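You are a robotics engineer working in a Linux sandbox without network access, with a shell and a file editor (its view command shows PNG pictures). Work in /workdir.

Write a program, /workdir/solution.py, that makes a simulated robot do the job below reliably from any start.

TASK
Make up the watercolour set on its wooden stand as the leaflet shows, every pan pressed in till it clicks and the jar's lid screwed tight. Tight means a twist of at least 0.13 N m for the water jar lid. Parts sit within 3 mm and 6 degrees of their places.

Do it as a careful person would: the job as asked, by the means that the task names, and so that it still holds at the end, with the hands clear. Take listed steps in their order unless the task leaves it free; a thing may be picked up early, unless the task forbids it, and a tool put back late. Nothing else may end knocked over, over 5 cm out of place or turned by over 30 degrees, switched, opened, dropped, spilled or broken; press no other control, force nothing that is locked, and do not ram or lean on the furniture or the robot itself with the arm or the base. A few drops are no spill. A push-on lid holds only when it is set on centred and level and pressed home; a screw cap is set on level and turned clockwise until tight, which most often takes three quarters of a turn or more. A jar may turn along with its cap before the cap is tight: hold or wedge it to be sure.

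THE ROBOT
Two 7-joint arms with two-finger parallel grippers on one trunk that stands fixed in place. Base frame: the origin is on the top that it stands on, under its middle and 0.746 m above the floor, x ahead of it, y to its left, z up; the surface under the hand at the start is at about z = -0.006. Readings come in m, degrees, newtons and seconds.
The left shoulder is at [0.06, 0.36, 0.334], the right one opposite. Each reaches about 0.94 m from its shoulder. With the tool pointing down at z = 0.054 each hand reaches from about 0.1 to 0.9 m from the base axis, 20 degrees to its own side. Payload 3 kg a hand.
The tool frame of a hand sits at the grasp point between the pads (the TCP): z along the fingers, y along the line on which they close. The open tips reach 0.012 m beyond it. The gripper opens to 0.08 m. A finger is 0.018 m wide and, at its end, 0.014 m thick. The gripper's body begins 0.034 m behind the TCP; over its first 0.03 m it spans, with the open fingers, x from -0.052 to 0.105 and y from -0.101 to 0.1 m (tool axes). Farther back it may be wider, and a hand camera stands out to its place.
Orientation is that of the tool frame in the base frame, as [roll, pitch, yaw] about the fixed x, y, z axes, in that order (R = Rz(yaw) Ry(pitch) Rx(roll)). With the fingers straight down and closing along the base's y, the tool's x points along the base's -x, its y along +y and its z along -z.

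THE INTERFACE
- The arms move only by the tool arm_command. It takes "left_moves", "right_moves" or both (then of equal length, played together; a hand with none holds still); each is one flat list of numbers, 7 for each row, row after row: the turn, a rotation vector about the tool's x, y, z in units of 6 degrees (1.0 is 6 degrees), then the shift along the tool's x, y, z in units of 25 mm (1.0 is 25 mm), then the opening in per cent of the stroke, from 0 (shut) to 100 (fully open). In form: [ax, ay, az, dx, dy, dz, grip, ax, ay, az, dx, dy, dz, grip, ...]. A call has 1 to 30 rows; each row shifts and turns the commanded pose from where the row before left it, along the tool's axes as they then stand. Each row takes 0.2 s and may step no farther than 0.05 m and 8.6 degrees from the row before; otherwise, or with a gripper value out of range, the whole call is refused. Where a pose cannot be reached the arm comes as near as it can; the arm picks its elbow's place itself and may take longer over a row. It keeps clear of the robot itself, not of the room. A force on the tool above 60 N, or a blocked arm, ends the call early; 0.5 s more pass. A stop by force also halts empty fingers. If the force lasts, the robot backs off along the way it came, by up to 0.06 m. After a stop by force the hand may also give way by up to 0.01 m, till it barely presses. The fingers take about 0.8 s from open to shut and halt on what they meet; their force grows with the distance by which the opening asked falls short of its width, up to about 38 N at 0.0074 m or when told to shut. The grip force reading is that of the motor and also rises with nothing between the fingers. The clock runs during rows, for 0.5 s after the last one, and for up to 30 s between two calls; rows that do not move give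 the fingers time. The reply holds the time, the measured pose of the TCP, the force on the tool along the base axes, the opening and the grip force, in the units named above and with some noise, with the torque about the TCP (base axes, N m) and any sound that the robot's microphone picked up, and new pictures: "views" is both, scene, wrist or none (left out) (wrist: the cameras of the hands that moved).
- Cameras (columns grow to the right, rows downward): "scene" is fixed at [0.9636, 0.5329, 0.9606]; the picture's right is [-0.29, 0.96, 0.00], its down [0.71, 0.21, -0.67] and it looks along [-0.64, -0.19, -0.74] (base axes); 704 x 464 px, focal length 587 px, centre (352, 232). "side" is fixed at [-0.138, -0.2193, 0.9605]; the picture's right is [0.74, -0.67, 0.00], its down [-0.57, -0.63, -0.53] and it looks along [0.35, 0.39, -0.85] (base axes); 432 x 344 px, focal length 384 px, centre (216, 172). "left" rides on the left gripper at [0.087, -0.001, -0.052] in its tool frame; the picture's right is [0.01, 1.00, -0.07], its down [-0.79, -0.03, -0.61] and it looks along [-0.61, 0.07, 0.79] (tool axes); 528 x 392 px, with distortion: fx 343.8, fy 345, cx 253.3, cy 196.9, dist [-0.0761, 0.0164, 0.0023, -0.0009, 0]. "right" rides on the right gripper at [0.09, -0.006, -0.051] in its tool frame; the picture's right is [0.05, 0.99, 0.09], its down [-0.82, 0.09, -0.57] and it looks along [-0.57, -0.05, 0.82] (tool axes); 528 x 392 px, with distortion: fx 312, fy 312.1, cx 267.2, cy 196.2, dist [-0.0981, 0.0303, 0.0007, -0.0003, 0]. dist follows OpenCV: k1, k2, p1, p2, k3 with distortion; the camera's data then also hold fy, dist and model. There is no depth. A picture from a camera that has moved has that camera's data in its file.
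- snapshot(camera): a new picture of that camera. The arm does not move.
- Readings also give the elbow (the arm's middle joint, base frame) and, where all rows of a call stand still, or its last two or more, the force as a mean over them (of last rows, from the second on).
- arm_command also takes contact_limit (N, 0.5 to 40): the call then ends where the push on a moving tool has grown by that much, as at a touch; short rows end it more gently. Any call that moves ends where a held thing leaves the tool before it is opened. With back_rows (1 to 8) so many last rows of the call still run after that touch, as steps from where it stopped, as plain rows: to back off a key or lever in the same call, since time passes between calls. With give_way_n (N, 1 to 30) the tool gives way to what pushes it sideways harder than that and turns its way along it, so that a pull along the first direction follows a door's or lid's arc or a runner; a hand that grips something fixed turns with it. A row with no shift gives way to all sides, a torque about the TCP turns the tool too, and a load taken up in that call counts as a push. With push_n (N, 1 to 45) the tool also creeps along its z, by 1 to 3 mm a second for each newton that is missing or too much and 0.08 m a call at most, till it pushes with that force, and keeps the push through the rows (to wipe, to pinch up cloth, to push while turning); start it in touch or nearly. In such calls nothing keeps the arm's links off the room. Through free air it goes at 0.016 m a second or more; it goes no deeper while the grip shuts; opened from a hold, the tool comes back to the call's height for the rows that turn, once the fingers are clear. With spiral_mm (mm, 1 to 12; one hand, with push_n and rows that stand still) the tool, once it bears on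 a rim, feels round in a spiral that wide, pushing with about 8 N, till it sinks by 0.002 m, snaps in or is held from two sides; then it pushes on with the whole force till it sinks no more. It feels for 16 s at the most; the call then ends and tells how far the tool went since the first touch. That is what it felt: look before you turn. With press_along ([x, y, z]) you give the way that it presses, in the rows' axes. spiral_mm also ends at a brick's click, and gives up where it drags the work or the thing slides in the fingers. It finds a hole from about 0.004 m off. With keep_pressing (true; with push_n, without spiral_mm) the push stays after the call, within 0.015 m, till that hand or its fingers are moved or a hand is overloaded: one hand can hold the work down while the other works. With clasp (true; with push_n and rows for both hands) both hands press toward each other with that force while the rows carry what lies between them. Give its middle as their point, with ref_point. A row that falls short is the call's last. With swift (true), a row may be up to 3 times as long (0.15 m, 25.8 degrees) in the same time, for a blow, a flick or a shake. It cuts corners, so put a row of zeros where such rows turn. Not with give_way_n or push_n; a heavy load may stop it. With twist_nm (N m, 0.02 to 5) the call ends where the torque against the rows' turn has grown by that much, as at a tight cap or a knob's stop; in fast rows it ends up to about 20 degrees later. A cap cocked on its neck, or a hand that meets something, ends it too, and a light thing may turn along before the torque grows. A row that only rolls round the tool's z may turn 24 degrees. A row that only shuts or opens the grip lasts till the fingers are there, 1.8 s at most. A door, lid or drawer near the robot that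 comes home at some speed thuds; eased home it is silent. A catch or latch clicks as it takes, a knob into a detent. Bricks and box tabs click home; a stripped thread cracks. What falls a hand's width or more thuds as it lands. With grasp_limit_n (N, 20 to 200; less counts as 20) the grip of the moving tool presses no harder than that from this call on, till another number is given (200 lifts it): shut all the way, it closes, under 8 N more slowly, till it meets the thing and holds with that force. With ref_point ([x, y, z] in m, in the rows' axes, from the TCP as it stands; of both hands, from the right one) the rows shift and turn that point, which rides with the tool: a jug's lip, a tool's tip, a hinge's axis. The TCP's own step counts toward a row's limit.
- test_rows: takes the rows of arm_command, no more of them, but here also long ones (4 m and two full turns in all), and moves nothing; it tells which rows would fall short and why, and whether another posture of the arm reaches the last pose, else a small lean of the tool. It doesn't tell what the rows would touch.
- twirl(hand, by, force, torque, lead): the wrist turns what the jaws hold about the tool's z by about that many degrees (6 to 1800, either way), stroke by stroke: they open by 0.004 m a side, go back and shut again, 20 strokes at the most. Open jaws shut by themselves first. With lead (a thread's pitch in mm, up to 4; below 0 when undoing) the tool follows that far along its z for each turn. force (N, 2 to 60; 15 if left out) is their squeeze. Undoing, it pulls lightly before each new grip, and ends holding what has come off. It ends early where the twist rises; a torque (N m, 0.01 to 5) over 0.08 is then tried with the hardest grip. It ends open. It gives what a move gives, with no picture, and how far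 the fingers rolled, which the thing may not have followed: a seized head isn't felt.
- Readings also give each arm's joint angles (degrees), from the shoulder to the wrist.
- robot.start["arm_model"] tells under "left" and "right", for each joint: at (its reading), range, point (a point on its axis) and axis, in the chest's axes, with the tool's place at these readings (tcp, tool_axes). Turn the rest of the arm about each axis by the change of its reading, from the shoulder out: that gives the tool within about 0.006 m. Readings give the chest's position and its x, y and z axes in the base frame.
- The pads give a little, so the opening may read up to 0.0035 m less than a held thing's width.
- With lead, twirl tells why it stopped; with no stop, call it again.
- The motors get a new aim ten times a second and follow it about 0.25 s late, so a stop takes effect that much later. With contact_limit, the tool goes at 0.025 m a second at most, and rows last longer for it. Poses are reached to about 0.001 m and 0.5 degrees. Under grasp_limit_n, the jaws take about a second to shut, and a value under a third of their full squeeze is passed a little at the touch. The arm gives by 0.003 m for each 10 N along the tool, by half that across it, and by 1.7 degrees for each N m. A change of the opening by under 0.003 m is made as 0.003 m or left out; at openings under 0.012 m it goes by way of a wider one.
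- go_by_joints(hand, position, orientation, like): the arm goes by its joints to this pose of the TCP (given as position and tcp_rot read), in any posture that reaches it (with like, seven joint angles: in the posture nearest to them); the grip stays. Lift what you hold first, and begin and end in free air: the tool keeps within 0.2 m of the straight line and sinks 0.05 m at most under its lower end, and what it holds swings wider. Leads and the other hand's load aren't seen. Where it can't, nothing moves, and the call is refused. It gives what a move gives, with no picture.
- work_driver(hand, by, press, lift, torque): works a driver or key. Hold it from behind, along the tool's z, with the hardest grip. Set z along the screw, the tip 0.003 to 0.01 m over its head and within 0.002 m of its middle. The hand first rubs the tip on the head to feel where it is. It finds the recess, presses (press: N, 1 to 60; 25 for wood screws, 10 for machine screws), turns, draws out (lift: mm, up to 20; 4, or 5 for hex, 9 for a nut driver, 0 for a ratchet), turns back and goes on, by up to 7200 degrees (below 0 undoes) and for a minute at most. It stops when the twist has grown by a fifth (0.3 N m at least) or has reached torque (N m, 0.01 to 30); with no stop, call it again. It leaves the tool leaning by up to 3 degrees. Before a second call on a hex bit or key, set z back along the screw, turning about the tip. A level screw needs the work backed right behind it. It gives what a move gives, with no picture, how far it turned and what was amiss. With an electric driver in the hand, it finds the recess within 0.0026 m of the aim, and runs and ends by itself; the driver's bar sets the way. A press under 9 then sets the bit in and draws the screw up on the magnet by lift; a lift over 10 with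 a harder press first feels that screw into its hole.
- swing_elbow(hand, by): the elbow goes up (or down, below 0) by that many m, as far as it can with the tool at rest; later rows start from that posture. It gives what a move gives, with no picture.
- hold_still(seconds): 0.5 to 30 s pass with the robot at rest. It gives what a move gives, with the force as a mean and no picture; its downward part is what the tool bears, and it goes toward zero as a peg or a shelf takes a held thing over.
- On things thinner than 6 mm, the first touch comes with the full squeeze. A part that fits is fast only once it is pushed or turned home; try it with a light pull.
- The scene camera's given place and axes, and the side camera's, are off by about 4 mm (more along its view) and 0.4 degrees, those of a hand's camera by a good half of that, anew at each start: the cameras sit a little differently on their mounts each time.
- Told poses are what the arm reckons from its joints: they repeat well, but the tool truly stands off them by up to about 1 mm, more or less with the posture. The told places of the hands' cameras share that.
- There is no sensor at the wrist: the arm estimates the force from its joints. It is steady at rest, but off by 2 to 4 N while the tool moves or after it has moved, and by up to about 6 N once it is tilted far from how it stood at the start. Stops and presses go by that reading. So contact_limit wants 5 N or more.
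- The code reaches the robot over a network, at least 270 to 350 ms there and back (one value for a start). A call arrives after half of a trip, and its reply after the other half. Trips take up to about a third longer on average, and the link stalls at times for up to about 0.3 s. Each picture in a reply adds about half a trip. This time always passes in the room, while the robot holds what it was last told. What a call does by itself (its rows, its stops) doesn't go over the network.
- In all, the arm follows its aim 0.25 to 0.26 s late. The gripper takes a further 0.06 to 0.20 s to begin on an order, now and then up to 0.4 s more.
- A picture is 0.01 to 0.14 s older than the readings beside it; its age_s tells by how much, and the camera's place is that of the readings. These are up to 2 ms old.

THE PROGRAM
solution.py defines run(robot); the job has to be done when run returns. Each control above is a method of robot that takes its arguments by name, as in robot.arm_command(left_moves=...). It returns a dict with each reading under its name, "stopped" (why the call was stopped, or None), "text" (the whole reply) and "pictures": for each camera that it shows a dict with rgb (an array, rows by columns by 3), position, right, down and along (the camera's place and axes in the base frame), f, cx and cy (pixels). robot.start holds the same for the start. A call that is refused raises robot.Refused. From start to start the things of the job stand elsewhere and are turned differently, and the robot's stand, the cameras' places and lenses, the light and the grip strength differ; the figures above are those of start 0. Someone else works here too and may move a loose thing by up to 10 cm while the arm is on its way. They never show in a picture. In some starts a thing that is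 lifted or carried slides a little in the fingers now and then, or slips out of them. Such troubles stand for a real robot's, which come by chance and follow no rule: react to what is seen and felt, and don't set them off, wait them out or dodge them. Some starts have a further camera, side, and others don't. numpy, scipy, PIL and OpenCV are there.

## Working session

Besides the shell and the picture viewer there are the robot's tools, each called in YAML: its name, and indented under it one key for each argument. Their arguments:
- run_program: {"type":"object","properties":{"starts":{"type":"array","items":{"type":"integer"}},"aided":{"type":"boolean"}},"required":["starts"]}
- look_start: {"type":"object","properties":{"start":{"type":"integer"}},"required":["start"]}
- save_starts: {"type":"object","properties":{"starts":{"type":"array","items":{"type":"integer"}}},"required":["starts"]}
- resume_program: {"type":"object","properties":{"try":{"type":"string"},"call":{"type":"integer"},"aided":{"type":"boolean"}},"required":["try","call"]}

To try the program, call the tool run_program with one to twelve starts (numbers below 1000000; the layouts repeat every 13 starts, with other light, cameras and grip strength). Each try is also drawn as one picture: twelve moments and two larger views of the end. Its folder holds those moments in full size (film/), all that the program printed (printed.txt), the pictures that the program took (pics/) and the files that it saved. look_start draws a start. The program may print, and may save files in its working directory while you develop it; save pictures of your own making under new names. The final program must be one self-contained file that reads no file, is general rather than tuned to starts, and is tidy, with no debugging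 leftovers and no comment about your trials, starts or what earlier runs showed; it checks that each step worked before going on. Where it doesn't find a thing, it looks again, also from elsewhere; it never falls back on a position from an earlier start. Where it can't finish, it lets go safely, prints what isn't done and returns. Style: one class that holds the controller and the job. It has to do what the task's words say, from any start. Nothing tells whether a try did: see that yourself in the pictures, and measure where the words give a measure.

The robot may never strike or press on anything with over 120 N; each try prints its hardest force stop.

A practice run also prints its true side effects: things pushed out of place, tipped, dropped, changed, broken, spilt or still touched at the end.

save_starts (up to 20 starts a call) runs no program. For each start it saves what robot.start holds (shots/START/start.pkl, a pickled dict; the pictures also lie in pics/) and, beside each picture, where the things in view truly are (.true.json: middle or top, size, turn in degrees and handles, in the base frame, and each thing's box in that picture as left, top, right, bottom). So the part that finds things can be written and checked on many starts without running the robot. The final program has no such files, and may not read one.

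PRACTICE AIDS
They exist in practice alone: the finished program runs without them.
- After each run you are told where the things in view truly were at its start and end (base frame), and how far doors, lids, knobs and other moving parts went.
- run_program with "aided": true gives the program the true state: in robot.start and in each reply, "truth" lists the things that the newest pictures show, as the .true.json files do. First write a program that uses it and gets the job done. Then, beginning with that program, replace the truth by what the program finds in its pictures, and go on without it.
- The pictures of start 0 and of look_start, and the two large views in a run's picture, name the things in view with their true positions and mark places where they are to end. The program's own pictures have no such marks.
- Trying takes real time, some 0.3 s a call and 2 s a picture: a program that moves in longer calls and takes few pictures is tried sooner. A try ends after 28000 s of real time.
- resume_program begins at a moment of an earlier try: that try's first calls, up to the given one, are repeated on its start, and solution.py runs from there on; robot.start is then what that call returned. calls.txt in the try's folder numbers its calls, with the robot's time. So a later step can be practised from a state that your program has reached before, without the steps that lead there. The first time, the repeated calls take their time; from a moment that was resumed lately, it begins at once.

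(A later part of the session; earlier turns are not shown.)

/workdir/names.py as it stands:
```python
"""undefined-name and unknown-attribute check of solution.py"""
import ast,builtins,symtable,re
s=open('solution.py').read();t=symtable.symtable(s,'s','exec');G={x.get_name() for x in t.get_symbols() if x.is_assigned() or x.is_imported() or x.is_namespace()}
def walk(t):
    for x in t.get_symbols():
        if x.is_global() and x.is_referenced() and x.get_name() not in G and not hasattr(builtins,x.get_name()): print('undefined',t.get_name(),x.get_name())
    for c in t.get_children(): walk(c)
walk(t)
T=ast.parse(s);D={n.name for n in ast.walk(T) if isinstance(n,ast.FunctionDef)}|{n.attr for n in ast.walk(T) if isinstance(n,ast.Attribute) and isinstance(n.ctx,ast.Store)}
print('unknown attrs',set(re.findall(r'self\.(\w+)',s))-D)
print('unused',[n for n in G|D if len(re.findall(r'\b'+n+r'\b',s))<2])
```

```bash
cd /workdir && cat src/60*
```

```text
    # ------------------------------------------------------------ looking

    def view(self, target, distance, sides=SIDES, headings=range(0, 360, 30), leans=(12, 0, 28, -15, 45, 65)):
        """A picture of the target from the handiest pose with a free line of sight, or None; earlier leans are preferred."""
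        poses = np.array([viewing(target, distance, heading, lean) for lean in leans for heading in headings])
        around = target + spots((-25, 0, 25), (-25, 0, 25), 15)
        costs = np.repeat(0.4 * np.arange(len(leans)), len(headings))
        costs += [20 * hidden(around, (pose @ LENS)[:3, 3], self.fixtures()).mean() for pose in poses]
        costs += crowding(clearance(apply(poses, gripper_points(STROKE)), 0, self.fixtures() + self.low_things()), 15, 40)
        options = []
        for side in sides:
            efforts, starts = self.best_postures(side, poses[:, None])
            options += [(cost + 1.5 * (side != self.side), side, start) for cost, start in zip(costs + efforts, starts) if cost < 20]
        for _, side, posture in sorted(options, key=lambda option: option[0])[:4]:
            try:
                self.use(side)
                self.travel(posture)
            except RuntimeError:
                continue
            self.opening[side] = STROKE
            return self.take_picture()
        log('NO VIEW', target, distance, len(options))  #D
        return None

    def survey(self):
        """Raises both hands and takes pictures of the table from high above."""
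        for self.side in SIDES:
            self.glide(shift(z=max(400 - self.tool()[Z, 3], 0)) @ self.tool(), pace=40)
        self.use('left')
        pictures = [self.view(np.array([x, y * sign, 0]), 460 / np.cos(np.radians(32 - lean)), [side], [heading * sign], [lean])
                    for side, sign in SIDES.items() for x, y, heading, lean in SURVEY]
        return [picture for picture in pictures if picture]

    def look_around(self, middle, distance):
        """Yields pictures of the table, first of the middle and then ever farther from it."""
        middle, places = middle * [1, 1, 0], spots(range(100, 501, 200), range(-540, 541, 180), 0)
        if self.backdrop:
            places = apply(self.home, spots(range(-480, 601, 180), (-230, -30, 170), -self.home[Z, 3]))
        for target in [middle, *sorted(places, key=lambda place: norm(place - middle))]:
            picture = self.view(target, distance)
            if picture:
                yield picture

    def discover(self, finder, pictures, name):
        """What the finder makes of the pictures, with more of them taken for as long as it finds nothing."""
        more = self.look_around(np.array([350.0, 0, 0]), 520)
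        while (found := finder(pictures[-8:])) is None:
            new = list(islice(more, 3))
            require(new, f'the {name} is not to be seen')
            pictures += new
        return found

    def calibrate(self, pictures, height_spread, size_spread):
        """Fits the stand's pose and size together with how the hand cameras sit, and finds their colour casts."""
        def mount(values, side):
            return self.mount[side] @ to_pose(values[7:13] if side == 'left' else values[13:19])

        def place(values, picture):
            arm_error = shift(*values[19:].reshape(-1, 3)[[other is picture for other in pictures]][0])
            eye = arm_error @ picture.told @ mount(values, picture.side)
            return moved(inv(eye) @ self.stand @ to_pose(values) @ scaling(self.size + values[6]), STAND_EDGES)

        spread = [5, 5, height_spread, 0, 0, 2, size_spread] + [2, 2, 4, 0.25, 0.25, 0.25] * 2 + [0.4] * 3 * len(pictures)
        fit = fit_edges(pictures, place, spread, (8, 4, 3, 2), self.things()[1:])
        require(fit.quality > SURE, 'the stand cannot be measured')
        self.stand, self.size = self.stand @ to_pose(fit.values), self.size + fit.values[6]
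        self.table = self.stand[Z, 3] - BOARD_HEIGHT * self.size
        self.mount = {side: mount(fit.values, side) for side in SIDES}
        for picture in pictures:
            picture.eye = picture.told @ self.mount[picture.side]
        bare = apply(self.stand, rectangle(shift(z=-BOARD_HEIGHT), *np.add(BOARD, 70), 10)[:, POINT])
        for side in SIDES:
            greys = np.vstack([np.ones((0, 3))] + [colours_at(p, bare) + 1 for p in pictures if p.side == side])
            if len(greys):
                self.cast[side] = np.median(greys / greys.mean(1, keepdims=True), 0) / TABLE_TINT
        log('calib', fit.quality, self.stand[:3, 3], heading_of(self.stand), str(round(self.size, 4)), np.abs(fit.values[19:]).max(), *[to_vector(m) for m in self.mount.values()], *self.cast.values())  #D

    def feel_stand(self):
        """The height of the stand's top, felt with the shut fingers on a bare spot."""
        try:
            self.work = self.hover_over(self.stand @ shift(45, 25), (0, 12, -12, 24), 0, sides=[self.side])
        except RuntimeError:
            return self.stand[Z, 3]
        self.glide(backed(self.work, 7))
        self.glide(backed(self.work, -7), pace=1, contact_limit=6)
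        height = apply(self.tool(), gripper_points(0))[:, Z].min()
        log('felt', height, self.stand[Z, 3])  #D
        self.withdraw()
        return height if abs(height - self.stand[Z, 3]) < 6 else self.stand[Z, 3]

    def measure_stand(self, side):
        """Calibrates a hand's camera on the stand from close by."""
        pictures = []
        outward = heading_of(shift(*self.stand[:3, 3] - SHOULDER[:3, 3] * [1, -SIDES[side], 1]), 3)
        for x, distance, swing, lean in ((0, 260, 0, 25), (-50, 190, 80, 0), (50, 190, -80, 0)):
            headings = outward + swing + np.array([0, -20, 20])
            picture = self.view((self.stand @ shift(x, -25))[:3, 3], distance, [side], headings, (lean, 12, 35, 50))
            if picture:
                before = self.stand
                self.track_stand([picture], 3)
                pictures = pictures * bool(norm(to_vector(inv(before) @ self.stand)) < 10) + [picture]
        if pictures:
            self.calibrate(pictures, 3, 0.005)
            self.stand[Z, 3] = self.feel_stand()
            self.calibrate(pictures, 0.1, 0.001)

    def track_stand(self, pictures, height_spread=0.4):
        """Brings the stand's pose, and that of the parts on it, up to date with pictures; the first has the wider view."""
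        edges, spread, solids = moved(scaling(self.size), STAND_EDGES), (3, 3, height_spread, 0, 0, 1), self.things()[1:]
        fit = fit_pose(pictures, edges, self.stand, spread, solids)
        log('  stand', fit.quality, fit.count, fit.values)  #D
        if fit.quality < SURE:
            angles = heading_of(self.stand) + np.arange(-45, 46, 1.5)
            peaks = scan(pictures[0], edges[::2], shift(*self.stand[:3, 3]), (140, 140), 2, angles, 4)
            fit = max([fit] + [fit_pose(pictures, edges, pose, spread) for _, pose in peaks], key=lambda fit: fit.quality * fit.count)
            log('  STAND AGAIN', fit.quality, fit.count, to_vector(inv(self.stand) @ fit.pose))  #D
        for part in self.parts:
            if self.on_stand(part.pose):
                part.pose = fit.pose @ inv(self.stand) @ part.pose
        self.stand = fit.pose

    def on_stand(self, pose):
        return all(np.abs((inv(self.stand) @ pose)[:2, 3]) < np.multiply(BOARD, self.size / 2))

    def colours(self, picture, points, solids=()):
        return colours_at(picture, points, solids) / self.cast[picture.side]

    def read_leaflet(self):
        """Lists the parts in the order of the leaflet's steps, each with the seat that its plan gives it."""
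        plan = self.easel @ PLAN
        wells = PAN_WELLS[0] + PAN_WELLS[1]
        for distance, swing in ((240, 0), (240, 25), (240, -25), (310, 0)):
            headings = heading_of(self.easel, Y) + swing + np.array([0, -12, 12])
            picture = self.view(plan[:3, 3], distance, SIDES, headings, (-10, -20, 0, 10))
            if not picture:
                continue
            fit = fit_pose([picture], PLAN_EDGES, plan, (8, 8, 5, 1, 1, 1))
            pans, pan_misfit = self.read_colours(picture, fit.pose, wells, spots((-4, 0, 4), (-9, 0, 9), 0), PRINTED)
            sticks, stick_misfit = self.read_colours(picture, fit.pose, NOTCHES, spots(range(-40, 41, 8), [0], 0), STICKS)
            log('leaflet', fit.quality, fit.values, pans, pan_misfit, sticks, stick_misfit)  #D
            if fit.quality > SURE and max(pan_misfit, stick_misfit) < LIKE:
                break
        else:
            raise RuntimeError('the leaflet cannot be read')

        def add(step, model, colour, place, floor=-WELL_DEPTH):
            kinds = [resized(kind, self.size) for kind in [model] + FALLEN if kind.name == model.name]
            seat = shift(*np.multiply(place, self.size), floor * self.size + kinds[0].half[Z])
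            likely = self.stand @ (shift(-320) if model.name == 'pan' else shift(290, -100))
            self.parts.append(Record(name=f'{colour} {model.name}', step=step, model=model, kinds=kinds, kind=kinds[0],
                                     colour=colour, seat=seat, pose=likely, found=False, seated=False, bedded=False,
                                     cocked=False, fast=model.name not in ('pan', 'lid'), tries=0, mirages=[]))

        for index in PAN_ORDER:
            add(index // 6, PALE_PAN if pans[index] in ('white', 'pink') else PAN, pans[index], wells[index])
        add(2, ERASER, 'pale pink', ERASER_WELL)
        for well in DISH_WELLS:
            add(2, DISH, 'white', well)
        add(2, JAR, 'light blue', JAR_WELL)
        for colour, notch in zip(sticks, NOTCHES):
            add(3, STICKS[colour], colour, notch, NOTCH_FLOOR)
        add(3, LID, 'black', JAR_WELL, LID_FLOOR)

    def read_colours(self, picture, plan, places, patch, names):
        """Which of the colours the plan shows at each of the places, and the worst misfit."""
        costs = []
        for place in places:
            beside = spots(patch[:, X], np.multiply((-1, 1), patch[:, Y].max() + 13), 0)
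            paint, wood = (self.colours(picture, apply(plan @ shift(*place), points)) for points in (patch, beside))
            light = np.median(np.append(wood.mean(1), 100)) / 100
            costs.append([min(misfit(paint / max(light, 0.05), PRINTED[name], 1, 0.2), 1e3) for name in names])
        rows, columns = linear_sum_assignment(costs)
        return [list(names)[column] for column in columns], np.array(costs)[rows, columns].max()

    def misfits(self, parts, kind, picture, pose, solids):
        """How unlike each of the parts' paint the picture is at that pose, going by the light on the floor around it."""
        ring = rectangle(shift(z=-kind.half[Z]), *2 * kind.half[:2] + 24, 8)[:, POINT]
        light = max(np.median(np.append(self.colours(picture, apply(pose, ring)).max(1), 130)) / 130, 0.2) ** 0.7
        paint = self.colours(picture, apply(pose, kind.paint), solids)
        return np.array([misfit(paint, COLOURS[kind.colour or part.colour], light, 0.35) for part in parts])

    def strays(self, kind, picture):
        """Yields poses at which the picture shows something like the kind, lying on whatever is beneath it."""
        eye, ground = picture.eye[:3, 3], self.things() + self.supports
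        floors = self.table + np.arange(34, -0.1, -0.5)
        known = [part.pose[:3, 3] + part.kind.half * UP - eye for part in self.parts if part.found and part.kind.name == kind.name]
        for pose in sightings(picture, kind, self.table + 14, 60 if kind.name == 'pan' else 15):
            ray = pose[:3, 3] + kind.half * UP - eye
            feet = eye + np.outer((floors + 2 * kind.half[Z] - eye[Z]) / ray[Z], ray) - 2 * kind.half * UP
            pose[:3, 3] = feet[np.argmax(np.r_[distances(feet[:-1], ground).min(1) <= 0, True])] + kind.half * UP
            if all(norm(np.cross(ray, top)) / norm(ray) > (13 if kind.fallen else 7) for top in known):
                yield pose

    def oddness(self, part, pose):
        """The cost of supposing a lost part far from where it was lost, on another part or at the robot's feet."""
        way = norm(pose[:2, 3] - part.pose[:2, 3])
        on_other = any(overlap(other.kind, other.pose, pose) for other in self.parts if other.found)
        at_feet = distances(pose[:3, 3] * [1, 1, 0], PLATES + self.fixtures()).min() < 8
        return np.clip(way / 40 - 3, 0, 5) + 3 * on_other + 5 * at_feet + tilt_of(pose) / 10

    def leads(self, parts, pictures, anywhere):
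        """What may be one of the parts, which are of one model: fits to the pictures with a cost for each part.

        They are looked for upright on the floor that they start on or, with anywhere, lying anyhow on anything.
        """
        picture, upright, fixtures = pictures[0], parts[0].kinds[0], self.fixtures()
        eye, solids = picture.eye[:3, 3], fixtures + self.things()
        if anywhere:
            guesses = [(upright, self.stand @ part.seat) for part in parts]
            guesses += [(kind, pose) for kind in parts[0].kinds for pose in self.strays(kind, picture)]
        else:
            count = 3 * sum(part.kind.name == upright.name for part in self.parts) + 8
            guesses = [(upright, pose) for pose in sightings(picture, upright, self.table + upright.floor, count)]
        found = []
        for kind, pose in guesses:
            if distances(pose[:3, 3], solids).min() < -4 or self.misfits(parts, kind, picture, pose, ()).min() > 3 * LIKE:
                continue
            near = norm(pose[:3, 3] - eye) < 360
            if near or kind.long:
                fit = locate([picture], kind, pose, solids, 10 * anywhere)
            else:
                fit = fit_pose([picture], kind.contour, pose, (3, 3, 2, 0, 0, 4), solids)
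            fit.pose[:3, 3] = eye + (fit.pose[:3, 3] - eye) * (pose[Z, 3] - eye[Z]) / (fit.pose[Z, 3] - eye[Z])
            if fit.quality > SURE and len(pictures) > 1:
                fit = locate(pictures, kind, fit.pose, solids, 10)
            if fit.quality > SURE and fit.shown > 0.45:
                fit.kind, fit.near, misfits = kind, near, self.misfits(parts, kind, picture, fit.pose, fixtures)
                doubt = 25 * (1 - fit.quality) + 10 * (1 - fit.shown) + 3 * kind.fallen + anywhere * self.oddness(parts[0], fit.pose)
                doubt += 3 * sum(norm(place - fit.pose[:2, 3]) < 10 for place in parts[0].mirages)
                fit.costs = np.where(misfits < LIKE, misfits + doubt, np.inf)
                found += [fit] * bool(np.isfinite(fit.costs).any())
        return found

    def close_ups(self, target, distance, twice):
        """Pictures of the target; a second one is from another side."""
        first = self.view(target, distance)
        second = first and twice and self.view(target, distance, SIDES, heading_of(first.tool) + np.arange(-120, 121, 30))
        return [picture for picture in (first, second) if picture]

    def follow_up(self, parts, pictures, limit, anywhere):
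        """Takes close looks at what the pictures suggest, and shares out what costs under the limit among the parts."""
        def straying(fit):
            """The cost of lying away from the other pans, which all start on one tray."""
            pans = seen + [part for part in self.parts if part.found and part.kind.name == 'pan']
            way = norm(fit.pose[:2, 3] - np.median([pan.pose[:2, 3] for pan in pans], 0))
            return np.clip(way / 10 - 18, 0, 12) if kind.name == 'pan' and not self.supports else 0

        kind = parts[0].kinds[0]
        leads = sorted((lead for picture in pictures for lead in self.leads(parts, [picture], anywhere)),
                       key=lambda lead: lead.costs.min())
        seen, chosen, best = [], {}, np.full(len(parts), limit)
        for _ in range(6):
            leads = [lead for lead in leads if (lead.costs < best - 2).any()]
            if not leads:
                break
            first = target = leads[0].pose[:3, 3]
            places = np.array([lead.pose[:3, 3] for lead in leads[:2 * len(parts) - 1]])
            for _ in range(2):
                target = places[norm(places - target, axis=1) < 130].mean(0)
            close = self.close_ups(target, 205 + 4 * len(parts) + kind.half[X] / 2, anywhere)
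            leads = [lead for lead in leads if norm(lead.pose[:3, 3] - first) > 15]
            for new in self.leads(parts, close, anywhere) if close else []:
                if new.near and all(new.costs.min() < old.costs.min() for old in seen if overlap(kind, old.pose, new.pose)):
                    seen = [old for old in seen if not overlap(kind, old.pose, new.pose)] + [new]
            costs = np.minimum([fit.costs + straying(fit) for fit in seen] + [np.full(len(parts), limit)] * len(parts), 100).T
            best = costs[linear_sum_assignment(costs)]
            chosen = {i: seen[k] for i, k in zip(*linear_sum_assignment(costs)) if k < len(seen)}
            settled = [fit.pose for fit in seen if fit.shown > 0.9 and fit.costs.min() < 10]
            leads = [lead for lead in leads if not any(overlap(kind, pose, lead.pose) for pose in settled)]
        for i, fit in chosen.items():
            parts[i].kind, parts[i].pose, parts[i].found = fit.kind, fit.pose, True
            log('found', parts[i].name, fit.pose[:3, 3], round(heading_of(fit.pose)), 'q', fit.quality, fit.shown, 'cost', fit.costs[i], np.sort(fit.costs)[:2], 'FALLEN' * fit.kind.fallen, fit.kind.half, tilt_of(fit.pose))  #D

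    def search(self, parts, pictures):
        """Finds parts of one model in the pictures or, failing that, in more and more of them."""
        def missing():
            return [part for part in parts if not part.found]

        for limit in (14.0, 22.0):
            if missing():
                self.follow_up(missing(), pictures, limit, False)
        more, pictures = self.look_around(min(parts, key=lambda part: part.found).pose[:3, 3], 300), list(pictures)
        for count, limit in ((5, 11.0), (100, 14.0), (0, 16.0)):
            if missing():
                self.follow_up(missing(), pictures, limit, True)
            some = islice(more, count)
            while missing() and (picture := next(some, None)):
                pictures.append(picture)
                self.follow_up(missing(), [picture], limit, True)
        for part in missing():
            part.tries, part.mirages = part.tries + TRIES // 2, []
            raise RuntimeError(f'the {part.name} is not to be seen')

    def support_of(self, parts, margin):
        """The frame in the middle of the top of what the parts lie on, and that as a solid."""
        middle = np.median([part.pose[:3, 3] for part in parts], 0)
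        poses = sorted((part.pose for part in parts), key=lambda pose: norm(pose[:3, 3] - middle))
        frame = shift(*poses[0][:2, 3], self.table + parts[0].kind.floor) @ turn(Z, heading_of(poses[0]))
        places = apply(inv(frame), [pose[:3, 3] for pose in poses])[:, :2]
        places = places[norm(places, axis=1) < 160]
        frame = frame @ shift(*(places.min(0) + places.max(0)) / 2)
        return frame, solid(frame @ shift(z=-20), (*np.ptp(places, axis=0) / 2 + margin, 20))

    def fence_off(self):
        """Notes the leaflet and all that lies behind it as out of bounds."""
        size, self.home = norm(self.easel[:3, X]), self.stand.copy()
        rear = (inv(self.home) @ self.easel)[Y, 3] + EASEL_DEPTH
        self.backdrop = [solid(self.easel @ SHEET @ scaling(1 / size) @ shift(z=-40), (*np.multiply(SHEET_SIZE, size / 2) + 4, 40)),
                         solid(self.home @ shift(y=rear + 1000), (2000, 1000, TALL))]

    def take_stock(self):
        """Finds the stand, the leaflet and all the parts."""
        pictures = self.survey()
        self.stand, self.size = self.discover(find_stand, pictures, 'stand')
        self.calibrate(pictures, 5, 0.02)
        self.easel = self.discover(lambda some: find_easel(some, self.stand, self.table), pictures, 'leaflet')
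        self.fence_off()
        log('easel', (inv(self.stand) @ self.easel)[:3, 3], heading_of(inv(self.stand) @ self.easel), norm(self.easel[:3, X]))  #D
        for side in (self.side, OTHER[self.side]):
            self.measure_stand(side)
        self.read_leaflet()
        for picture in pictures:
            picture.eye = picture.told @ self.mount[picture.side]
        for model in (PENCIL, WASH_BRUSH, ROUND_BRUSH, JAR, DISH, ERASER, LID, PAN, PALE_PAN):
            self.search([part for part in self.parts if part.model is model], pictures)
        tray, tray_solid = self.support_of([part for part in self.parts if part.kind.name == 'pan'], (35, 35))
        rack, rack_solid = self.support_of([part for part in self.parts if part.kind.long], (55, 20))
        self.supports = [tray_solid, rack_solid]
        self.rails = [solid(rack @ shift(x * self.size, z=-15), (5, 65, 20)) for x in (-50, 50)]
        self.bare_spots = [np.r_[part.pose[:2, 3], self.table] for part in self.parts if not part.kind.floor] + [tray[:3, 3]]
```

```bash
cd /workdir && cat src/70*
```

```text
    # ------------------------------------------------------------ planning

    def efforts(self, side, tools, openings, part=None):
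        """The cost of bringing the fingers to each of the tool poses, and the posture to hover in before it."""
        tracks = np.stack([backed(tools, way) for way in (HOVER, 60, 20, 0)], 1)
        costs = 5 * (1 + tools[:, Z, Z])
        things, fixtures = self.things(part) + PLATES, self.fixtures() + padded(FEET['left'] + FEET['right'], 10)
        for i, (track, opening) in enumerate(zip(tracks, openings)):
            points = gripper_points(opening)
            margins, camera, points = 4 * (points[:, Z] < -30), points[:, X] > 70, apply(track, points)
            costs[i] += crowding((points[..., Z] - margins).min() - self.table, -2, 0)
            costs[i] += crowding((distances(points, things) - margins[:, None]).min((0, 1)), -1, 5).sum()
            costs[i] += crowding(min(distances(points, fixtures).min(), (distances(points, BERTHS).min(2) + 11 * camera).min()), 2, 20)
            costs[i] += sum(6 / (1 + (norm(to_vector(inv(pose) @ track[-1])) / 12) ** 2) for hand, pose in self.balked if hand == side)
        starts, clear = np.zeros((len(tools), 7)), np.isfinite(costs)
        if clear.any():
            more, starts[clear] = self.best_postures(side, tracks[clear][:, [0, 2, 3]])
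            costs[clear] += more
        return costs, starts

    def hover_over(self, place, leans, opening, part=None, sides=SIDES, sweep=(0,)):
        """Takes a hand over a place and returns the tool pose that has its fingertips there, with room for a sweep of turns."""
        tools = np.array([place @ tips_at(0, heading, lean, over=(-8 * np.sign(lean), 0, 11))
                          for lean in leans for heading in range(0, 360, 30 // len(sweep))])
        options = []
        for side in sides:
            costs, starts = zip(*(self.efforts(side, tools @ turn(Z, angle), [opening] * len(tools), part) for angle in sweep))
            costs = np.max(costs, 0) + np.nan_to_num(np.abs(starts[-1] - starts[0]).max(1)) / 100 + 1.5 * (side != self.side)
            options += [(cost, side, tool, start) for cost, tool, start in zip(costs, tools, starts[0])]
        cost, side, tool, start = min(options, key=lambda option: option[0])
        require(np.isfinite(cost), 'no hand gets there')
        self.head_for(side, start, tool)
        self.opening[side] = opening
        return tool

    def head_for(self, side, posture, tool):
        """Takes an arm to the posture in which it hovers before the tool pose."""
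        self.venture = side, tool
        self.use(side)
        self.travel(posture)

    def grips_at(self, part, spot=None):
        """The ways to hold the part at a spot, or else in its seat, with their costs."""
        kind, found = part.kind, []
        for hold in kind.holds:
            pose = shift(z=hold.short) @ self.stand @ part.seat if spot is None else spot
            grips = np.array([tips_at(hold.tips * self.size - kind.half[Z], *angles, hold.roll) for angles in hold.turns])
            widths = np.array([hold.width * self.size if hold.width else 2 * kind.half[X if heading % 180 else Y]
                               for heading, _ in hold.turns])
            for side in SIDES:
                costs, starts = self.efforts(side, pose @ grips, widths + LET_GO, part)
                found += [Record(cost=cost + hold.cost, side=side, hold=hold, heading=heading, lean=lean, grip=grip, width=width,
                                 posture=start, spot=spot) for (heading, lean), grip, width, cost, start
                          in zip(hold.turns, grips, widths, costs, starts) if np.isfinite(cost)]
        return found

    def best_move(self, kind, takes, puts):
        """The cheapest pair of a grip to take a part with and one to put it down with that are the same hold on it."""
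        moves = [Record(cost=take.cost + put.cost + 0.7 * (take.side != self.side), take=take, put=put)
                 for take in takes for put in puts if take.lean == put.lean and take.side == put.side
                 and take.hold.tips == put.hold.tips and (take.heading - put.heading) % kind.symmetry == 0]
        return min(moves, key=lambda move: move.cost, default=Record(cost=np.inf))

    def waysides(self, part, tipped=0):
        """Yields poses in which the part can be set down on a bare spot, tipped toward its base by that angle."""
        half, others = part.kind.half, self.things(part) + self.fixtures()
        shape = spots(np.linspace(-half[X], half[X], 21), np.linspace(-half[Y], half[Y], 7), 0)
        for spot in [(self.stand @ shift(65 * self.size, 25 * self.size))[:3, 3]] + self.bare_spots:
            for heading in SQUARELY if part.kind.fallen else [0]:
                pose = shift(*spot) @ turn(Z, heading_of(self.stand) + heading)
                if distances(apply(pose, shape) + (0, 0, 7), others).min() > 5:
                    pose = pose @ turn(Y, -tipped)
                    yield shift(z=np.abs(pose[Z, :3]) @ half) @ pose

    def plan(self, part):
        """The next move for a part: onto its base if it has fallen, else to its seat; or to a spot on the way to that."""
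        kind, takes = part.kind, self.grips_at(part, part.pose)
        if kind.fallen:
            puts = [put for pose in islice(self.waysides(part, 70), 12) for put in self.grips_at(part, pose)]
        else:
            puts = self.grips_at(part)
        require(takes and puts, f'no hand gets at the {part.name}')
        best = self.best_move(kind, takes, puts)
        for pose in self.waysides(part):
            if best.cost > 4 + min(take.cost for take in takes) + min(put.cost for put in puts):
                there = self.grips_at(part, pose)
                move = self.best_move(kind, takes, there)
                move.cost += self.best_move(kind, there, puts).cost + 2
                best = min(best, move, key=lambda option: option.cost)
        require(np.isfinite(best.cost), f'no hand can bring the {part.name} to its place')
        log('PLAN', part.name, best.take.side, best.take.heading, best.put.heading, 'lean', best.take.lean, 'tips', round(best.take.hold.tips, 1), best.take.hold.roll, 'cost', best.take.cost, best.put.cost, None if best.put.spot is None else best.put.spot[:3, 3], best.take.posture.round(), best.put.posture.round())  #D
        return best
```

```bash
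cd /workdir && cat src/80*; cat build.py; cat ed.py
```

```text
    # ------------------------------------------------------------ handling

    def offset(self, part):
        """The part's pose as seen from its seat."""
        return inv(self.stand @ part.seat) @ part.pose

    def sits(self, part):
        """Whether the part lies in its seat, fast or not."""
        kind, off = part.kind, self.offset(part)
        aside, rise = norm(off[:2, 3]), off[Z, 3] + np.abs(off[Z, :2]) @ kind.half[:2] / 2
        twist = (heading_of(off) + kind.symmetry / 2) % kind.symmetry - kind.symmetry / 2
        if kind.fallen or part.cocked or tilt_of(off) > 8 or (abs(twist) > 4 and not kind.round):
            return False
        if kind.name == 'lid':
            return aside < 3.5 and -LID_TRAVEL - 3 < rise < 3
        return aside < (5 if part.bedded and not kind.long else 2.2) and -4 < rise < 2 + CLICK_DEPTH * (kind.name == 'pan')

    def lose(self, part):
        """Has the part looked for anew, with some doubt about the place that it was thought to be in."""
        part.found = part.seated = part.bedded = False
        part.mirages.append(part.pose[:2, 3])

    def inspect(self, part, pictures):
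        """Brings a part's pose up to date with a picture from above it and maybe a closer one, and checks its seat."""
        kind = part.kind
        if self.on_stand(part.pose):
            self.track_stand(pictures)
        solids = self.things(part) + self.fixtures()
        fit = locate(pictures, kind, part.pose, solids, 6 * (len(pictures) > 1 or tilt_of(part.pose) > 4))
        last = fit_pose(pictures[-1:], kind.edges, fit.pose, (0.3, 0.3, 0, 0, 0, 0), solids)
        unlike = min(self.misfits([part], kind, picture, fit.pose, solids)[0] for picture in pictures)
        log('  track', part.name, 'q', fit.quality, last.quality, 'shown', fit.shown, 'col', unlike, fit.values, fit.pose[:3, 3])  #D
        if not (last.quality > 0.7 * SURE and fit.shown > 0.25 and unlike < LIKE):
            self.lose(part)
            raise RuntimeError(f'the {part.name} is no longer there')
        part.pose = fit.pose
        part.seated = self.sits(part)
        if self.on_stand(part.pose) and len(pictures) > 1: log('  SEAT', part.name, part.seated, to_vector(self.offset(part)))  #D

    def arrive(self, *goals, **options):
        self.nudge(*goals, **options)
        require(norm(to_vector(inv(self.tool()) @ goals[-1])) < 3.5, 'the hand does not get there')

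    def withdraw(self):
        """Draws the hand back from its work, going on where a slip stops it."""
        for _ in range(3 * (self.work is not None)):
            ways = (20, HOVER) if self.tool()[Z, 3] < self.work[Z, 3] + 20 else (HOVER,)
            if not self.glide(*(backed(self.work, way) for way in ways))['stopped']:
                break
        self.work = None

    def check_held(self):
        require(abs(self.width() - self.girth) < 3, f'the {self.held.name} slipped out of the grip')

    def take(self, part, move):
        """Looks at the part from close by and, unless it turns out to be in its seat, grips it and lifts it."""
        grip, width = move.take.grip, move.take.width
        self.head_for(move.take.side, move.take.posture, part.pose @ grip)
        self.opening[self.side] = min(width + 14, STROKE)
        pictures = [self.take_picture()]
        self.inspect(part, pictures)
        self.work = part.pose @ grip
        self.arrive(backed(self.work, 20))
        self.inspect(part, pictures + [self.take_picture()])
        self.work = part.pose @ grip
        if not part.seated:
            others = self.things(part) + self.fixtures()
            for slack in (14, 8, LET_GO):
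                self.opening[self.side] = min(width + slack, STROKE)
                if distances(apply(backed(self.work, 2), gripper_points(width + slack)), others).min() > 1:
                    break
            self.arrive(self.work, pace=4, contact_limit=9)
            self.set_opening(0)
            require(-5 < self.width() - width < 2, f'the {part.name} is not squarely in the fingers')
            hold = inv(self.tool()) @ part.pose
            pitch = to_vector(hold @ grip)[4]  # the shut fingers have squared the part up in all other respects
            self.hold = shift(*hold[:3, 3] * [1, 0, 1]) @ turn(Y, pitch) @ inv(turn_of(move.put.grip))
            self.held, self.girth = part, self.width()
            part.pose, part.bedded, part.cocked = self.tool() @ self.hold, False, False
            log('  gripped', self.width() - width, to_vector(hold @ grip), part.name, to_vector(self.hold))  #D
        self.withdraw()

    def put(self, grip, spot):
        """Carries what is held to a spot, or else to its seat, lined up by sight; lowers it until it bears and lets go."""
        part = self.held

        def goal():
            return (self.stand @ part.seat if spot is None else spot) @ inv(self.hold)

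        self.check_held()
        self.head_for(self.side, grip.posture, goal())
        pictures = []
        for ways in ((HOVER, 20), ()):
            self.check_held()
            if spot is None:
                pictures.append(self.take_picture())
                self.track_stand(pictures)
            self.work = goal()
            if ways:
                self.arrive(*(backed(self.work, way) for way in ways))
        leeway = 3.2 if part.kind.name == 'pan' else 2.2
        for aside in WIGGLES:
            aim = shift(*apply(turn(Z, heading_of(self.work, Y) - 90), [(*aside, 0)])[0]) @ self.work
            self.nudge(backed(aim, 8), pace=4, contact_limit=7)
            self.nudge(backed(aim, 7), backed(aim, -1.5), pace=1.2, contact_limit=7)
            self.check_held()
            log('  INSERT', part.name, aside, self.tool()[:3, 3] - self.work[:3, 3], self.force())  #D
            part.bedded = spot is None and self.tool()[Z, 3] - self.work[Z, 3] < leeway
            if spot is not None or self.tool()[Z, 3] - self.work[Z, 3] < leeway + grip.hold.short:
                break
        self.let_go()

    def let_go(self):
        """Eases off and opens the fingers just clear of what they hold."""
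        self.held.pose = self.work @ self.hold
        self.aim[self.side] = shift(z=self.tool()[Z, 3] - self.aim[self.side][Z, 3]) @ self.aim[self.side]
        self.set_opening(self.width() + LET_GO + 1)
        self.held = None

    def heard_click(self):
        return any('snap' in sound or 'click' in sound for sound in self.sounds)

    def leave(self, part):
        """Draws the hand back from a part, and inspects that on the way unless it has clicked home or been tipped over."""
        self.glide(backed(self.work, 20), pace=8)
        if part.kind.name == 'pan' and self.sits(part) and self.heard_click():
            part.seated = part.fast = True
        elif tilt_of(part.pose) > 45:
            part.found = False
        else:
            self.opening[self.side] = min(self.opening[self.side] + 24, STROKE)
            close = self.take_picture()
            self.withdraw()
            self.inspect(part, [self.take_picture(), close])
        self.withdraw()

    def press(self, part):
        """Presses a pan home with the shut fingers, harder and harder until it clicks."""
        self.work = self.hover_over(self.stand @ part.seat @ shift(z=part.kind.half[Z] + CLICK_DEPTH), LEANS, 0, part)
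        self.arrive(backed(self.work, 20), backed(self.work, 5))
        self.nudge(backed(self.work, 3), backed(self.work, -3), pace=2)
        for force in PRESSES:
            if not self.heard_click():
                aside, deeper = 0.4 * GIVE * self.force()[:2], GIVE * (force - abs(self.force()[Z]))
                self.glide(shift(*aside, -deeper) @ self.aim[self.side], pace=2)
        log('  PRESSED', part.name, self.heard_click(), self.force(), self.tool()[:3, 3] - self.work[:3, 3], 180 - tilt_of(self.work))  #D
        self.glide(backed(self.work, 2), pace=5)
        self.leave(part)
        require(part.fast, f'the {part.name} does not click')

    def tighten(self, part):
        """Screws the lid down on the jar, which its square well keeps from turning, until the twist has risen twice."""
        kind, travel = part.kind, LID_TRAVEL * self.size
        sunk = np.clip(-self.offset(part)[Z, 3], 0, travel)
        place = self.stand @ part.seat @ shift(z=-kind.half[Z] / 3 - sunk)
        self.work = self.hover_over(place, [0], 2 * kind.half[X] + 14, part, sweep=(0, 35, 75))
        top = shift(z=sunk) @ self.work
        self.arrive(backed(self.work, 20))
        self.arrive(self.work, pace=4, contact_limit=9)
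        rises = 0
        for _ in range(40):
            stroke = 60 if sunk < travel - 1 else 25
            reply = self.call('twirl', hand=self.side, by=stroke, force=20, torque=TIGHT, lead=LID_PITCH)
            sunk += LID_PITCH * reply.get('fingers rolled', 0) / 360
            rises = rises + 1 if 'twist' in str(reply['stopped']) else 0
            self.aim[self.side], self.work = self.tool(), shift(z=-min(sunk, travel)) @ top
            self.glide(self.work)
            if rises == 2:
                break
        log('TWIRL', rises, sunk, travel)  #D
        self.leave(part)
        part.fast = rises == 2 and part.seated and max(sunk, -self.offset(part)[Z, 3]) > 0.6 * travel
        if not part.fast:
            part.cocked, part.seated = True, False
            raise RuntimeError(f'the {part.name} does not screw down')

    def recover(self, move):
        """Gets the hand free and clear after a mishap; what it still holds goes back to where it came from."""
        self.glide()
        if self.held and self.width() > 4 and move:
            with suppress(RuntimeError):
                self.withdraw()
                self.girth = self.width()
                self.put(move.take, self.held.pose)
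            self.glide()
        if self.held and self.width() > 4:
            self.nudge(shift(z=self.table - self.tool()[Z, 3]) @ self.tool(), pace=4, contact_limit=7)
            self.work, self.held.found = self.tool(), False
            self.let_go()
        elif self.held:
            self.held.pose, self.held.found, self.held = self.tool(), False, None
        elif self.opening[self.side] == 0 and self.width() > 4:
            self.set_opening(self.width() + LET_GO + 1)
        self.withdraw()

    # ------------------------------------------------------------ the order of work

    def attempt(self, part):
        """Finds a lost part, or else moves it once and makes it fast if it is then in its seat."""
        move = self.venture = None
        self.sounds.clear()
        dump(self)  #D
        try:
            if not part.found:
                self.search([part], [])
                return
            part.tries += 1
            if not part.seated:
                move = self.plan(part)
                self.take(part, move)
            if self.held:
                self.put(move.put, move.put.spot)
                self.leave(part)
            if part.seated and not part.fast:
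                (self.press if part.kind.name == 'pan' else self.tighten)(part)
        except RuntimeError as trouble:
            log('TROUBLE', trouble)  #D
            print(f'Setback: {trouble}.')
            if self.venture:
                self.balked.append(self.venture)
            else:
                self.lose(part)
            self.recover(move)
            if part.kind.round:
                part.pose = part.pose @ turn(Z, 7)  # offers the grips between those that were weighed

    def finish(self, parts):
        """Works at the parts until all are fast in their seats: first lost ones, then those on the stand, awkward ones last."""
        while left := [part for part in parts if not (part.seated and part.fast)]:
            part = min(left, key=lambda part: (part.tries >= TRIES, part.found, not self.on_stand(part.pose), part.tries // 3))
            require(part.tries < TRIES, f'the {part.name} cannot be fitted')
            self.attempt(part)

    def look_over(self, parts):
        """Has those of the parts inspected again that lay loose in their seats and now seem to have moved."""
        covered = ('pan', 'jar') if any(part.kind.name == 'lid' for part in parts) else ('pan',)
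        for long in (False, True):
            group = [part for part in parts if part.kind.name not in covered and part.kind.long == long]
            if group and (picture := self.view(np.mean([part.pose[:3, 3] for part in group], 0), 220)):
                self.track_stand([picture])
                for part in group:
                    fit = fit_pose([picture], part.kind.edges, part.pose, (3, 3, 0, 0, 0, 3), self.things(part) + self.fixtures())
                    part.seated = fit.quality > SURE and norm(fit.values[:2]) < 2.5
                    log('  OVER', part.name, part.seated, fit.quality, fit.values)  #D

    def run(self):
        try:
            self.take_stock()
            for step in sorted({part.step for part in self.parts}):
                due = [part for part in self.parts if part.step <= step]
                self.finish(due)
                self.look_over(due)
                self.finish(due)
            print('The watercolour set is made up.')
        except Exception as trouble:
            log(traceback.format_exc())  #D
            left = [part.name for part in self.parts if not (part.seated and part.fast)]
            print(f'Stopped, because {trouble}. Not done: {", ".join(left) or "the whole set"}.')
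        with suppress(RuntimeError):
            self.recover(None)
            self.travel(PARKED)
        dump(self)  #D


def run(robot):
    WatercolourJob(robot).run()
import glob,sys
final='final' in sys.argv
s=''.join(open(f).read() for f in sorted(glob.glob('src/*.py')))
if final: s=''.join(l for l in s.splitlines(True) if '#D' not in l)
else: s+='\n'+open('exp/logger.py').read()+'\n'+open('exp/'+(sys.argv[1] if len(sys.argv)>1 else 'full')+'.py').read()
compile(s,'solution.py','exec');open('solution.py','w').write(s);print(len(s.splitlines()),'lines')
def sub(f,*pairs):
    import glob
    f=glob.glob(f'/workdir/src/{f}*')[0];s=open(f).read()
    for a,b in zip(pairs[::2],pairs[1::2]):
        if isinstance(a,tuple):
            i=s.index(a[0]);k=s.index(a[1],i) if a[1] else len(s);s=s[:i]+b+s[k:]
        else:
            assert s.count(a)==1,(s.count(a),a);s=s.replace(a,b)
    open(f,'w').write(s)
```

```bash
cd /workdir && cp -r src src_v5 && python build.py final && python names.py; grep -n "log(\|dump(\|traceback" solution.py | head; cat mc.py; cat exp/logger.py; cat exp/full.py; cat exp/drops.py; cat dev.py
```

```text
1636 lines
unknown attrs set()
unused ['__init__']
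725:    costs += ((np.log(gain / light) / doubt) ** 2 + (sheen / gain / 50) ** 2 + (hue / 0.12) ** 2).ravel()
"""offline planner over moved stands: mc.py n runs..."""
from dev import *
import dev,sys,time
from chk import true_parts
dev.log=lambda *a:0
K={'pan':PAN,'eraser':ERASER,'dish':DISH,'jar':JAR,'lid':LID}
RUNS={n%13:f'{r}_start{n}' for r,ns in(('018',(130,134,138,142)),('020',(157,158,159,161,162,163,165,166,167))) for n in ns}
def fresh(r):
    j=job(r,0);j.balked=[];j.fence_off();j.held=None
    for k,p in enumerate(j.parts):
        m=STICKS[p.colour] if p.kind.long else PALE_PAN if p.name in('white pan','pink pan') else K[p.kind.name]
        p.model=m;p.kinds=[resized(q,j.size) for q in [m]+FALLEN if q.name==m.name];p.kind=p.kinds[0]
        p.mirages=[];p.cocked=p.bedded=p.seated=False;p.tries=0
    j.head_for=lambda *a:0
    return j
def scenario(a):
    i,seed=a;j=fresh(RUNS[i]);R=np.random.default_rng(seed+100*i);d=np.zeros(2)
    rim=rectangle(shift(z=-15),*np.multiply(BOARD,j.size),8)[:,POINT];obs=j.things()[1:4]+j.things()[6:]+j.fixtures()+[np.r_[p[:14],60,p[15:]] for p in PLATES]
    for _ in range(500*(seed>0)):
        t=R.uniform(0,7);d=R.uniform(50,100)*np.array([np.cos(t),np.sin(t)])
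        if distances(apply(j.stand@shift(*d),rim),obs).min()>2 and not any(j.on_stand(shift(*-j.stand[:2,:2]@d)@p.pose) for p in j.parts):break
    else:
        if seed: return f'{i} no room'
    j.stand=j.stand@shift(*d);o=[]
    for k,p in enumerate(j.parts):
        for _ in range(3*(k not in (3,4,8,9,10) or not seed)):
            try:m=j.plan(p)
            except RuntimeError as e: o.append(f'!!{k}:{p.kind.name}({len(j.grips_at(p,p.pose))},{len(j.grips_at(p))})');break
            j.side=m.take.side
            if m.put.cost>6 or m.take.cost>8 or m.put.spot is not None:o.append(f'{k}:{p.kind.name} {m.take.cost:.0f}/{m.put.cost:.0f}'+'V'*(m.put.spot is not None)+f'r{m.put.hold.roll}'*bool(m.put.hold.roll))
            if m.put.spot is None:break
            p.pose=m.put.spot
        p.pose=j.stand@p.seat
        try:
            if k in(0,1,2,6,11):j.hover_over(p.pose@shift(z=p.kind.half[2]+1),LEANS,0,p)
            if k==19:j.hover_over(p.pose@shift(z=-p.kind.half[2]/3),[0],54,p,sweep=(0,35,75))
        except RuntimeError:o.append(f'!!fasten{k}')
    return f'{i} {d.round()} '+' '.join(o)
if __name__=='__main__':
    from multiprocessing import Pool
    L=[int(x) for x in sys.argv[3:]] or list(RUNS)
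    for s in Pool(2).imap(scenario,[(i,s) for i in L for s in range(int(sys.argv[1]),int(sys.argv[2]))]):print(s,flush=True)

import pickle, time, traceback
_LOG = open('log.txt', 'w')
_T0 = time.time()
_SHOTS = []
def log(*a):
    _LOG.write(' '.join(np.array2string(np.asarray(x), precision=2, suppress_small=True, max_line_width=300) if isinstance(x, (np.ndarray, np.floating, float)) else str(x) for x in a) + '\n'); _LOG.flush()
class Spy:
    def __init__(s, robot):
        s.r = robot; s.start = robot.start; s.Refused = robot.Refused; s.n = 0; s.truth = robot.start.get('truth')
    def __getattr__(s, name):
        def f(**k):
            s.n += 1
            side = k.get('hand') or ('left' if 'left_moves' in k else 'right')
            o = {a: (np.round(b, 3).tolist() if isinstance(b, (list, float)) else b) for a, b in k.items() if not a.endswith('_moves') and a not in ('hand', 'orientation', 'like', 'position')}
            try:
                r = getattr(s.r, name)(**k)
            except s.r.Refused as e:
                log(f'  #{s.n} REFUSED', name, side, np.round(k.get('position', 0), 3), np.round(k.get('like', 0)), e); raise
            x = {a: b for a, b in r.items() if not a.startswith(('left_', 'right_', 'chest', 'stopped in')) and a not in ('text', 'pictures', 'clock', 'truth', 'stops so far') and b is not None and 'allow' not in a}
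            if 'clock' in r:
                q = np.array(r[side + '_joint angles'])
                log(f"  #{s.n} {r['clock']:.0f}s/{time.time()-_T0:.0f}", name[:5], side[0], np.array(r[side + '_position']) * 1000, np.round(r[side + '_tcp_rot']), 'F', np.round(r[side + '_contact_force']), 'w', round(r[side + '_gripper_width'] * 1000, 1),
                    *(['q', q.round(), 'dq', round(np.abs(q - k['like']).max())] if 'like' in k else []), o or '', x or '')
            else: log(f'  #{s.n}', name, o, x)
            if r.get('pictures'):
                s.truth = r.get('truth')
                with open('shots.pkl', 'ab') as fh: pickle.dump(dict(r, n=s.n), fh)
            return r
        return f
def dump(j, name='state.pkl'):
    with open(name, 'ab') as fh: pickle.dump(dict({k: v for k, v in vars(j).items() if k not in ('robot', 'state')}, n=j.robot.n, state={k: v for k, v in j.state.items() if k not in ('pictures', 'text')}), fh)
def resumed(robot, run, n):
    S = []
    with open(f'/workdir/runs/{run}/state.pkl', 'rb') as f:
        while True:
            try: S.append(pickle.load(f))
            except EOFError: break
    s = [s for s in S if s['n'] <= n][-1]
    j = WatercolourJob(Spy(robot)); j.robot.n = n
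    j.__dict__.update({k: v for k, v in s.items() if k not in ('state', 'n', 'aim')})
    return j
import builtins
def print(*a):
    if not str(a[0]).startswith('Setback'): builtins.print(*a)
def run(robot):
    WatercolourJob(Spy(robot)).run()
class Clumsy(WatercolourJob):
    """practice only: lets parts go in mid carry, by opening the fingers"""
    KEEP = None
    def take_stock(s):
        super().take_stock()
        s.R = np.random.default_rng(int(s.table * 1e4) % 9973); s.dropped = set()
        for k in s.R.permutation(12)[3:]: s.parts[k].seated = s.parts[k].fast = True
    def search(s, parts, pictures):
        if s.supports and parts[0].tries > 5: parts[0].seated = parts[0].fast = True; log('FAILED gave up'); return
        try: super().search(parts, pictures)
        except RuntimeError:
            if not s.supports: raise
            parts[0].seated = parts[0].fast = True; log('FAILED not found')
    def look_around(s, *a): return islice(super().look_around(*a), 7)
    def look_over(s, parts): pass
    def tighten(s, part): part.fast = True
    def finish(s, parts):
        try: super().finish(parts)
        except RuntimeError as e:
            log('FAILED', e)
            for p in parts: p.seated = p.fast = True
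    def put(s, grip, spot):
        k = [p is s.held for p in s.parts].index(True)
        if k in s.dropped: return super().put(grip, spot)
        s.dropped.add(k); s.check_held()
        a = s.tool()[:3, 3]; b = link_frames(s.side, grip.posture)[-1][:3, 3]; f = s.R.uniform(0.05, 1)
        q = s.joints(s.side); q = q + f * (grip.posture - q)
        if s.gaps(q[None], s.tall_things(s.side, PARKED)).min() < 15: q = grip.posture
        s.travel(q); u = (b - a) * [1, 1, 0]; u *= s.R.uniform(5, 30) / norm(u); T = s.tool()
        if distances(T[:3, 3], s.fixtures()).min() < 130: u *= .2
        s.glide(shift(*-u) @ T)
        rows = s.rows([T, shift(*u) @ T], 45); rows[6] = rows[13] = min(100 * (s.width() + 14) / 80, 100)
        s.call('arm_command', **{s.side + '_moves': rows}); s.aim[s.side] = s.tool()
        log('TROUBLE made-drop', T[:3, 3].round()); s.venture = s.side, T
        raise RuntimeError('')
def run(robot):
    Clumsy(Spy(robot)).run()
import glob,pickle,json
exec(''.join(open(f).read() for f in sorted(glob.glob('/workdir/src/*.py'))))
def replies(run):
    out=[]
    with open(f'/workdir/runs/{run}/shots.pkl','rb') as f:
        while True:
            try: r=pickle.load(f)
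            except EOFError: return out
            out+=r if isinstance(r,list) else [r]
def toolpose(r,side):
    P=shift(*np.multiply(r[side+'_position'],1000));P[:3,:3]=Rotation.from_euler('xyz',r[side+'_tcp_rot'],degrees=True).as_matrix();return P
def load(run,mount={}):
    out=[]
    for r in replies(run):
        for side,d in r['pictures'].items():
            if side in SIDES:
                p=make_picture(d,side,toolpose(r,side),r[side+'_gripper_width']*1000,mount.get(side,np.eye(4)));p.n=r.get('n');p.truth=r.get('truth');out.append(p)
    return out
def truth(i):
    T={}
    for j in(i%13,i%13+13):
      for f in glob.glob(f'/workdir/shots/{j}/pics/*.true.json'):
        for t in json.load(open(f))['things']:
            T[(t['name'],tuple(np.round(t['centre'],2)) if 'dish' in t['name'] else 0)]=t
    return list(T.values())
def draw(p,edges,size=300,pad=12,solids=(),reach=2):
    v=match_edges(p,moved(inv(p.eye),edges),reach,solids); q=v.pixels[v.shown]
    if not len(q): return np.zeros((size,size,3),np.uint8)
    c=(q.min(0)+q.max(0))/2;k=size/((q.max(0)-q.min(0)).max()+2*pad)
    im=cv2.warpAffine((255*(p.rgb[...,::-1]/255)**.75*(.6+.4*p.free[...,None])).astype(np.uint8),np.c_[np.eye(2)*k,size/2-k*c],(size,size),flags=2)
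    for a,b,w in zip(q,v.found[v.shown],v.weights[v.shown]):
        cv2.circle(im,tuple(np.round((a-c)*k+size/2).astype(int)),1,(0,255,0) if w>.5 and norm(a-b)<1 else (0,0,255),-1)
    return im
def sheet(ims,cols,out='/workdir/v/a.png'):
    H=max(i.shape[0] for i in ims);W=max(i.shape[1] for i in ims)
    M=np.zeros((H*-(-len(ims)//cols),W*cols,3),np.uint8)
    for k,i in enumerate(ims): M[k//cols*H:k//cols*H+i.shape[0],k%cols*W:k%cols*W+i.shape[1]]=i
    cv2.imwrite(out,M)
np.set_printoptions(precision=2,suppress=True,linewidth=200)
def log(*a): print(*a)
def job(run,k=-1):
    """offline job object from a dumped state"""
    S=[]
    with open(f'/workdir/runs/{run}/state.pkl','rb') as f:
        while True:
            try:S.append(pickle.load(f))
            except EOFError:break
    j=WatercolourJob.__new__(WatercolourJob);j.__dict__.update(S[k]);return j
def pic_before(r,P,key,which=0):
    n=open(f'/workdir/runs/{r}/log.txt').readlines()
    k=[i for i,l in enumerate(n) if key in l][which];k=int([l for l in n[:k] if l.startswith('  #') and 'wrist' in l][-1].split()[0][1:]);return [p for p in P if p.n==k][0]
import re
def states(run):
    S=[]
    with open(f'/workdir/runs/{run}/state.pkl','rb') as f:
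        while True:
            try:S.append(pickle.load(f))
            except EOFError:return S
def events(run,key):
    """for each log line matching key: job state before it, the line, and the pictures taken so far"""
    S=states(run);P={p.n:p for p in load(run,S[-1]['mount'])};pics=[]
    for l in open(f'/workdir/runs/{run}/log.txt'):
        if l.startswith('  #') and 'wrist' in l and int(l.split()[0][1:]) in P: pics.append(P[int(l.split()[0][1:])])
        if re.search(key,l):
            j=WatercolourJob.__new__(WatercolourJob);j.__dict__.update(pickle.loads(pickle.dumps([s for s in S if s['n']<pics[-1].n][-1])))
            yield j,l,pics[:]
```

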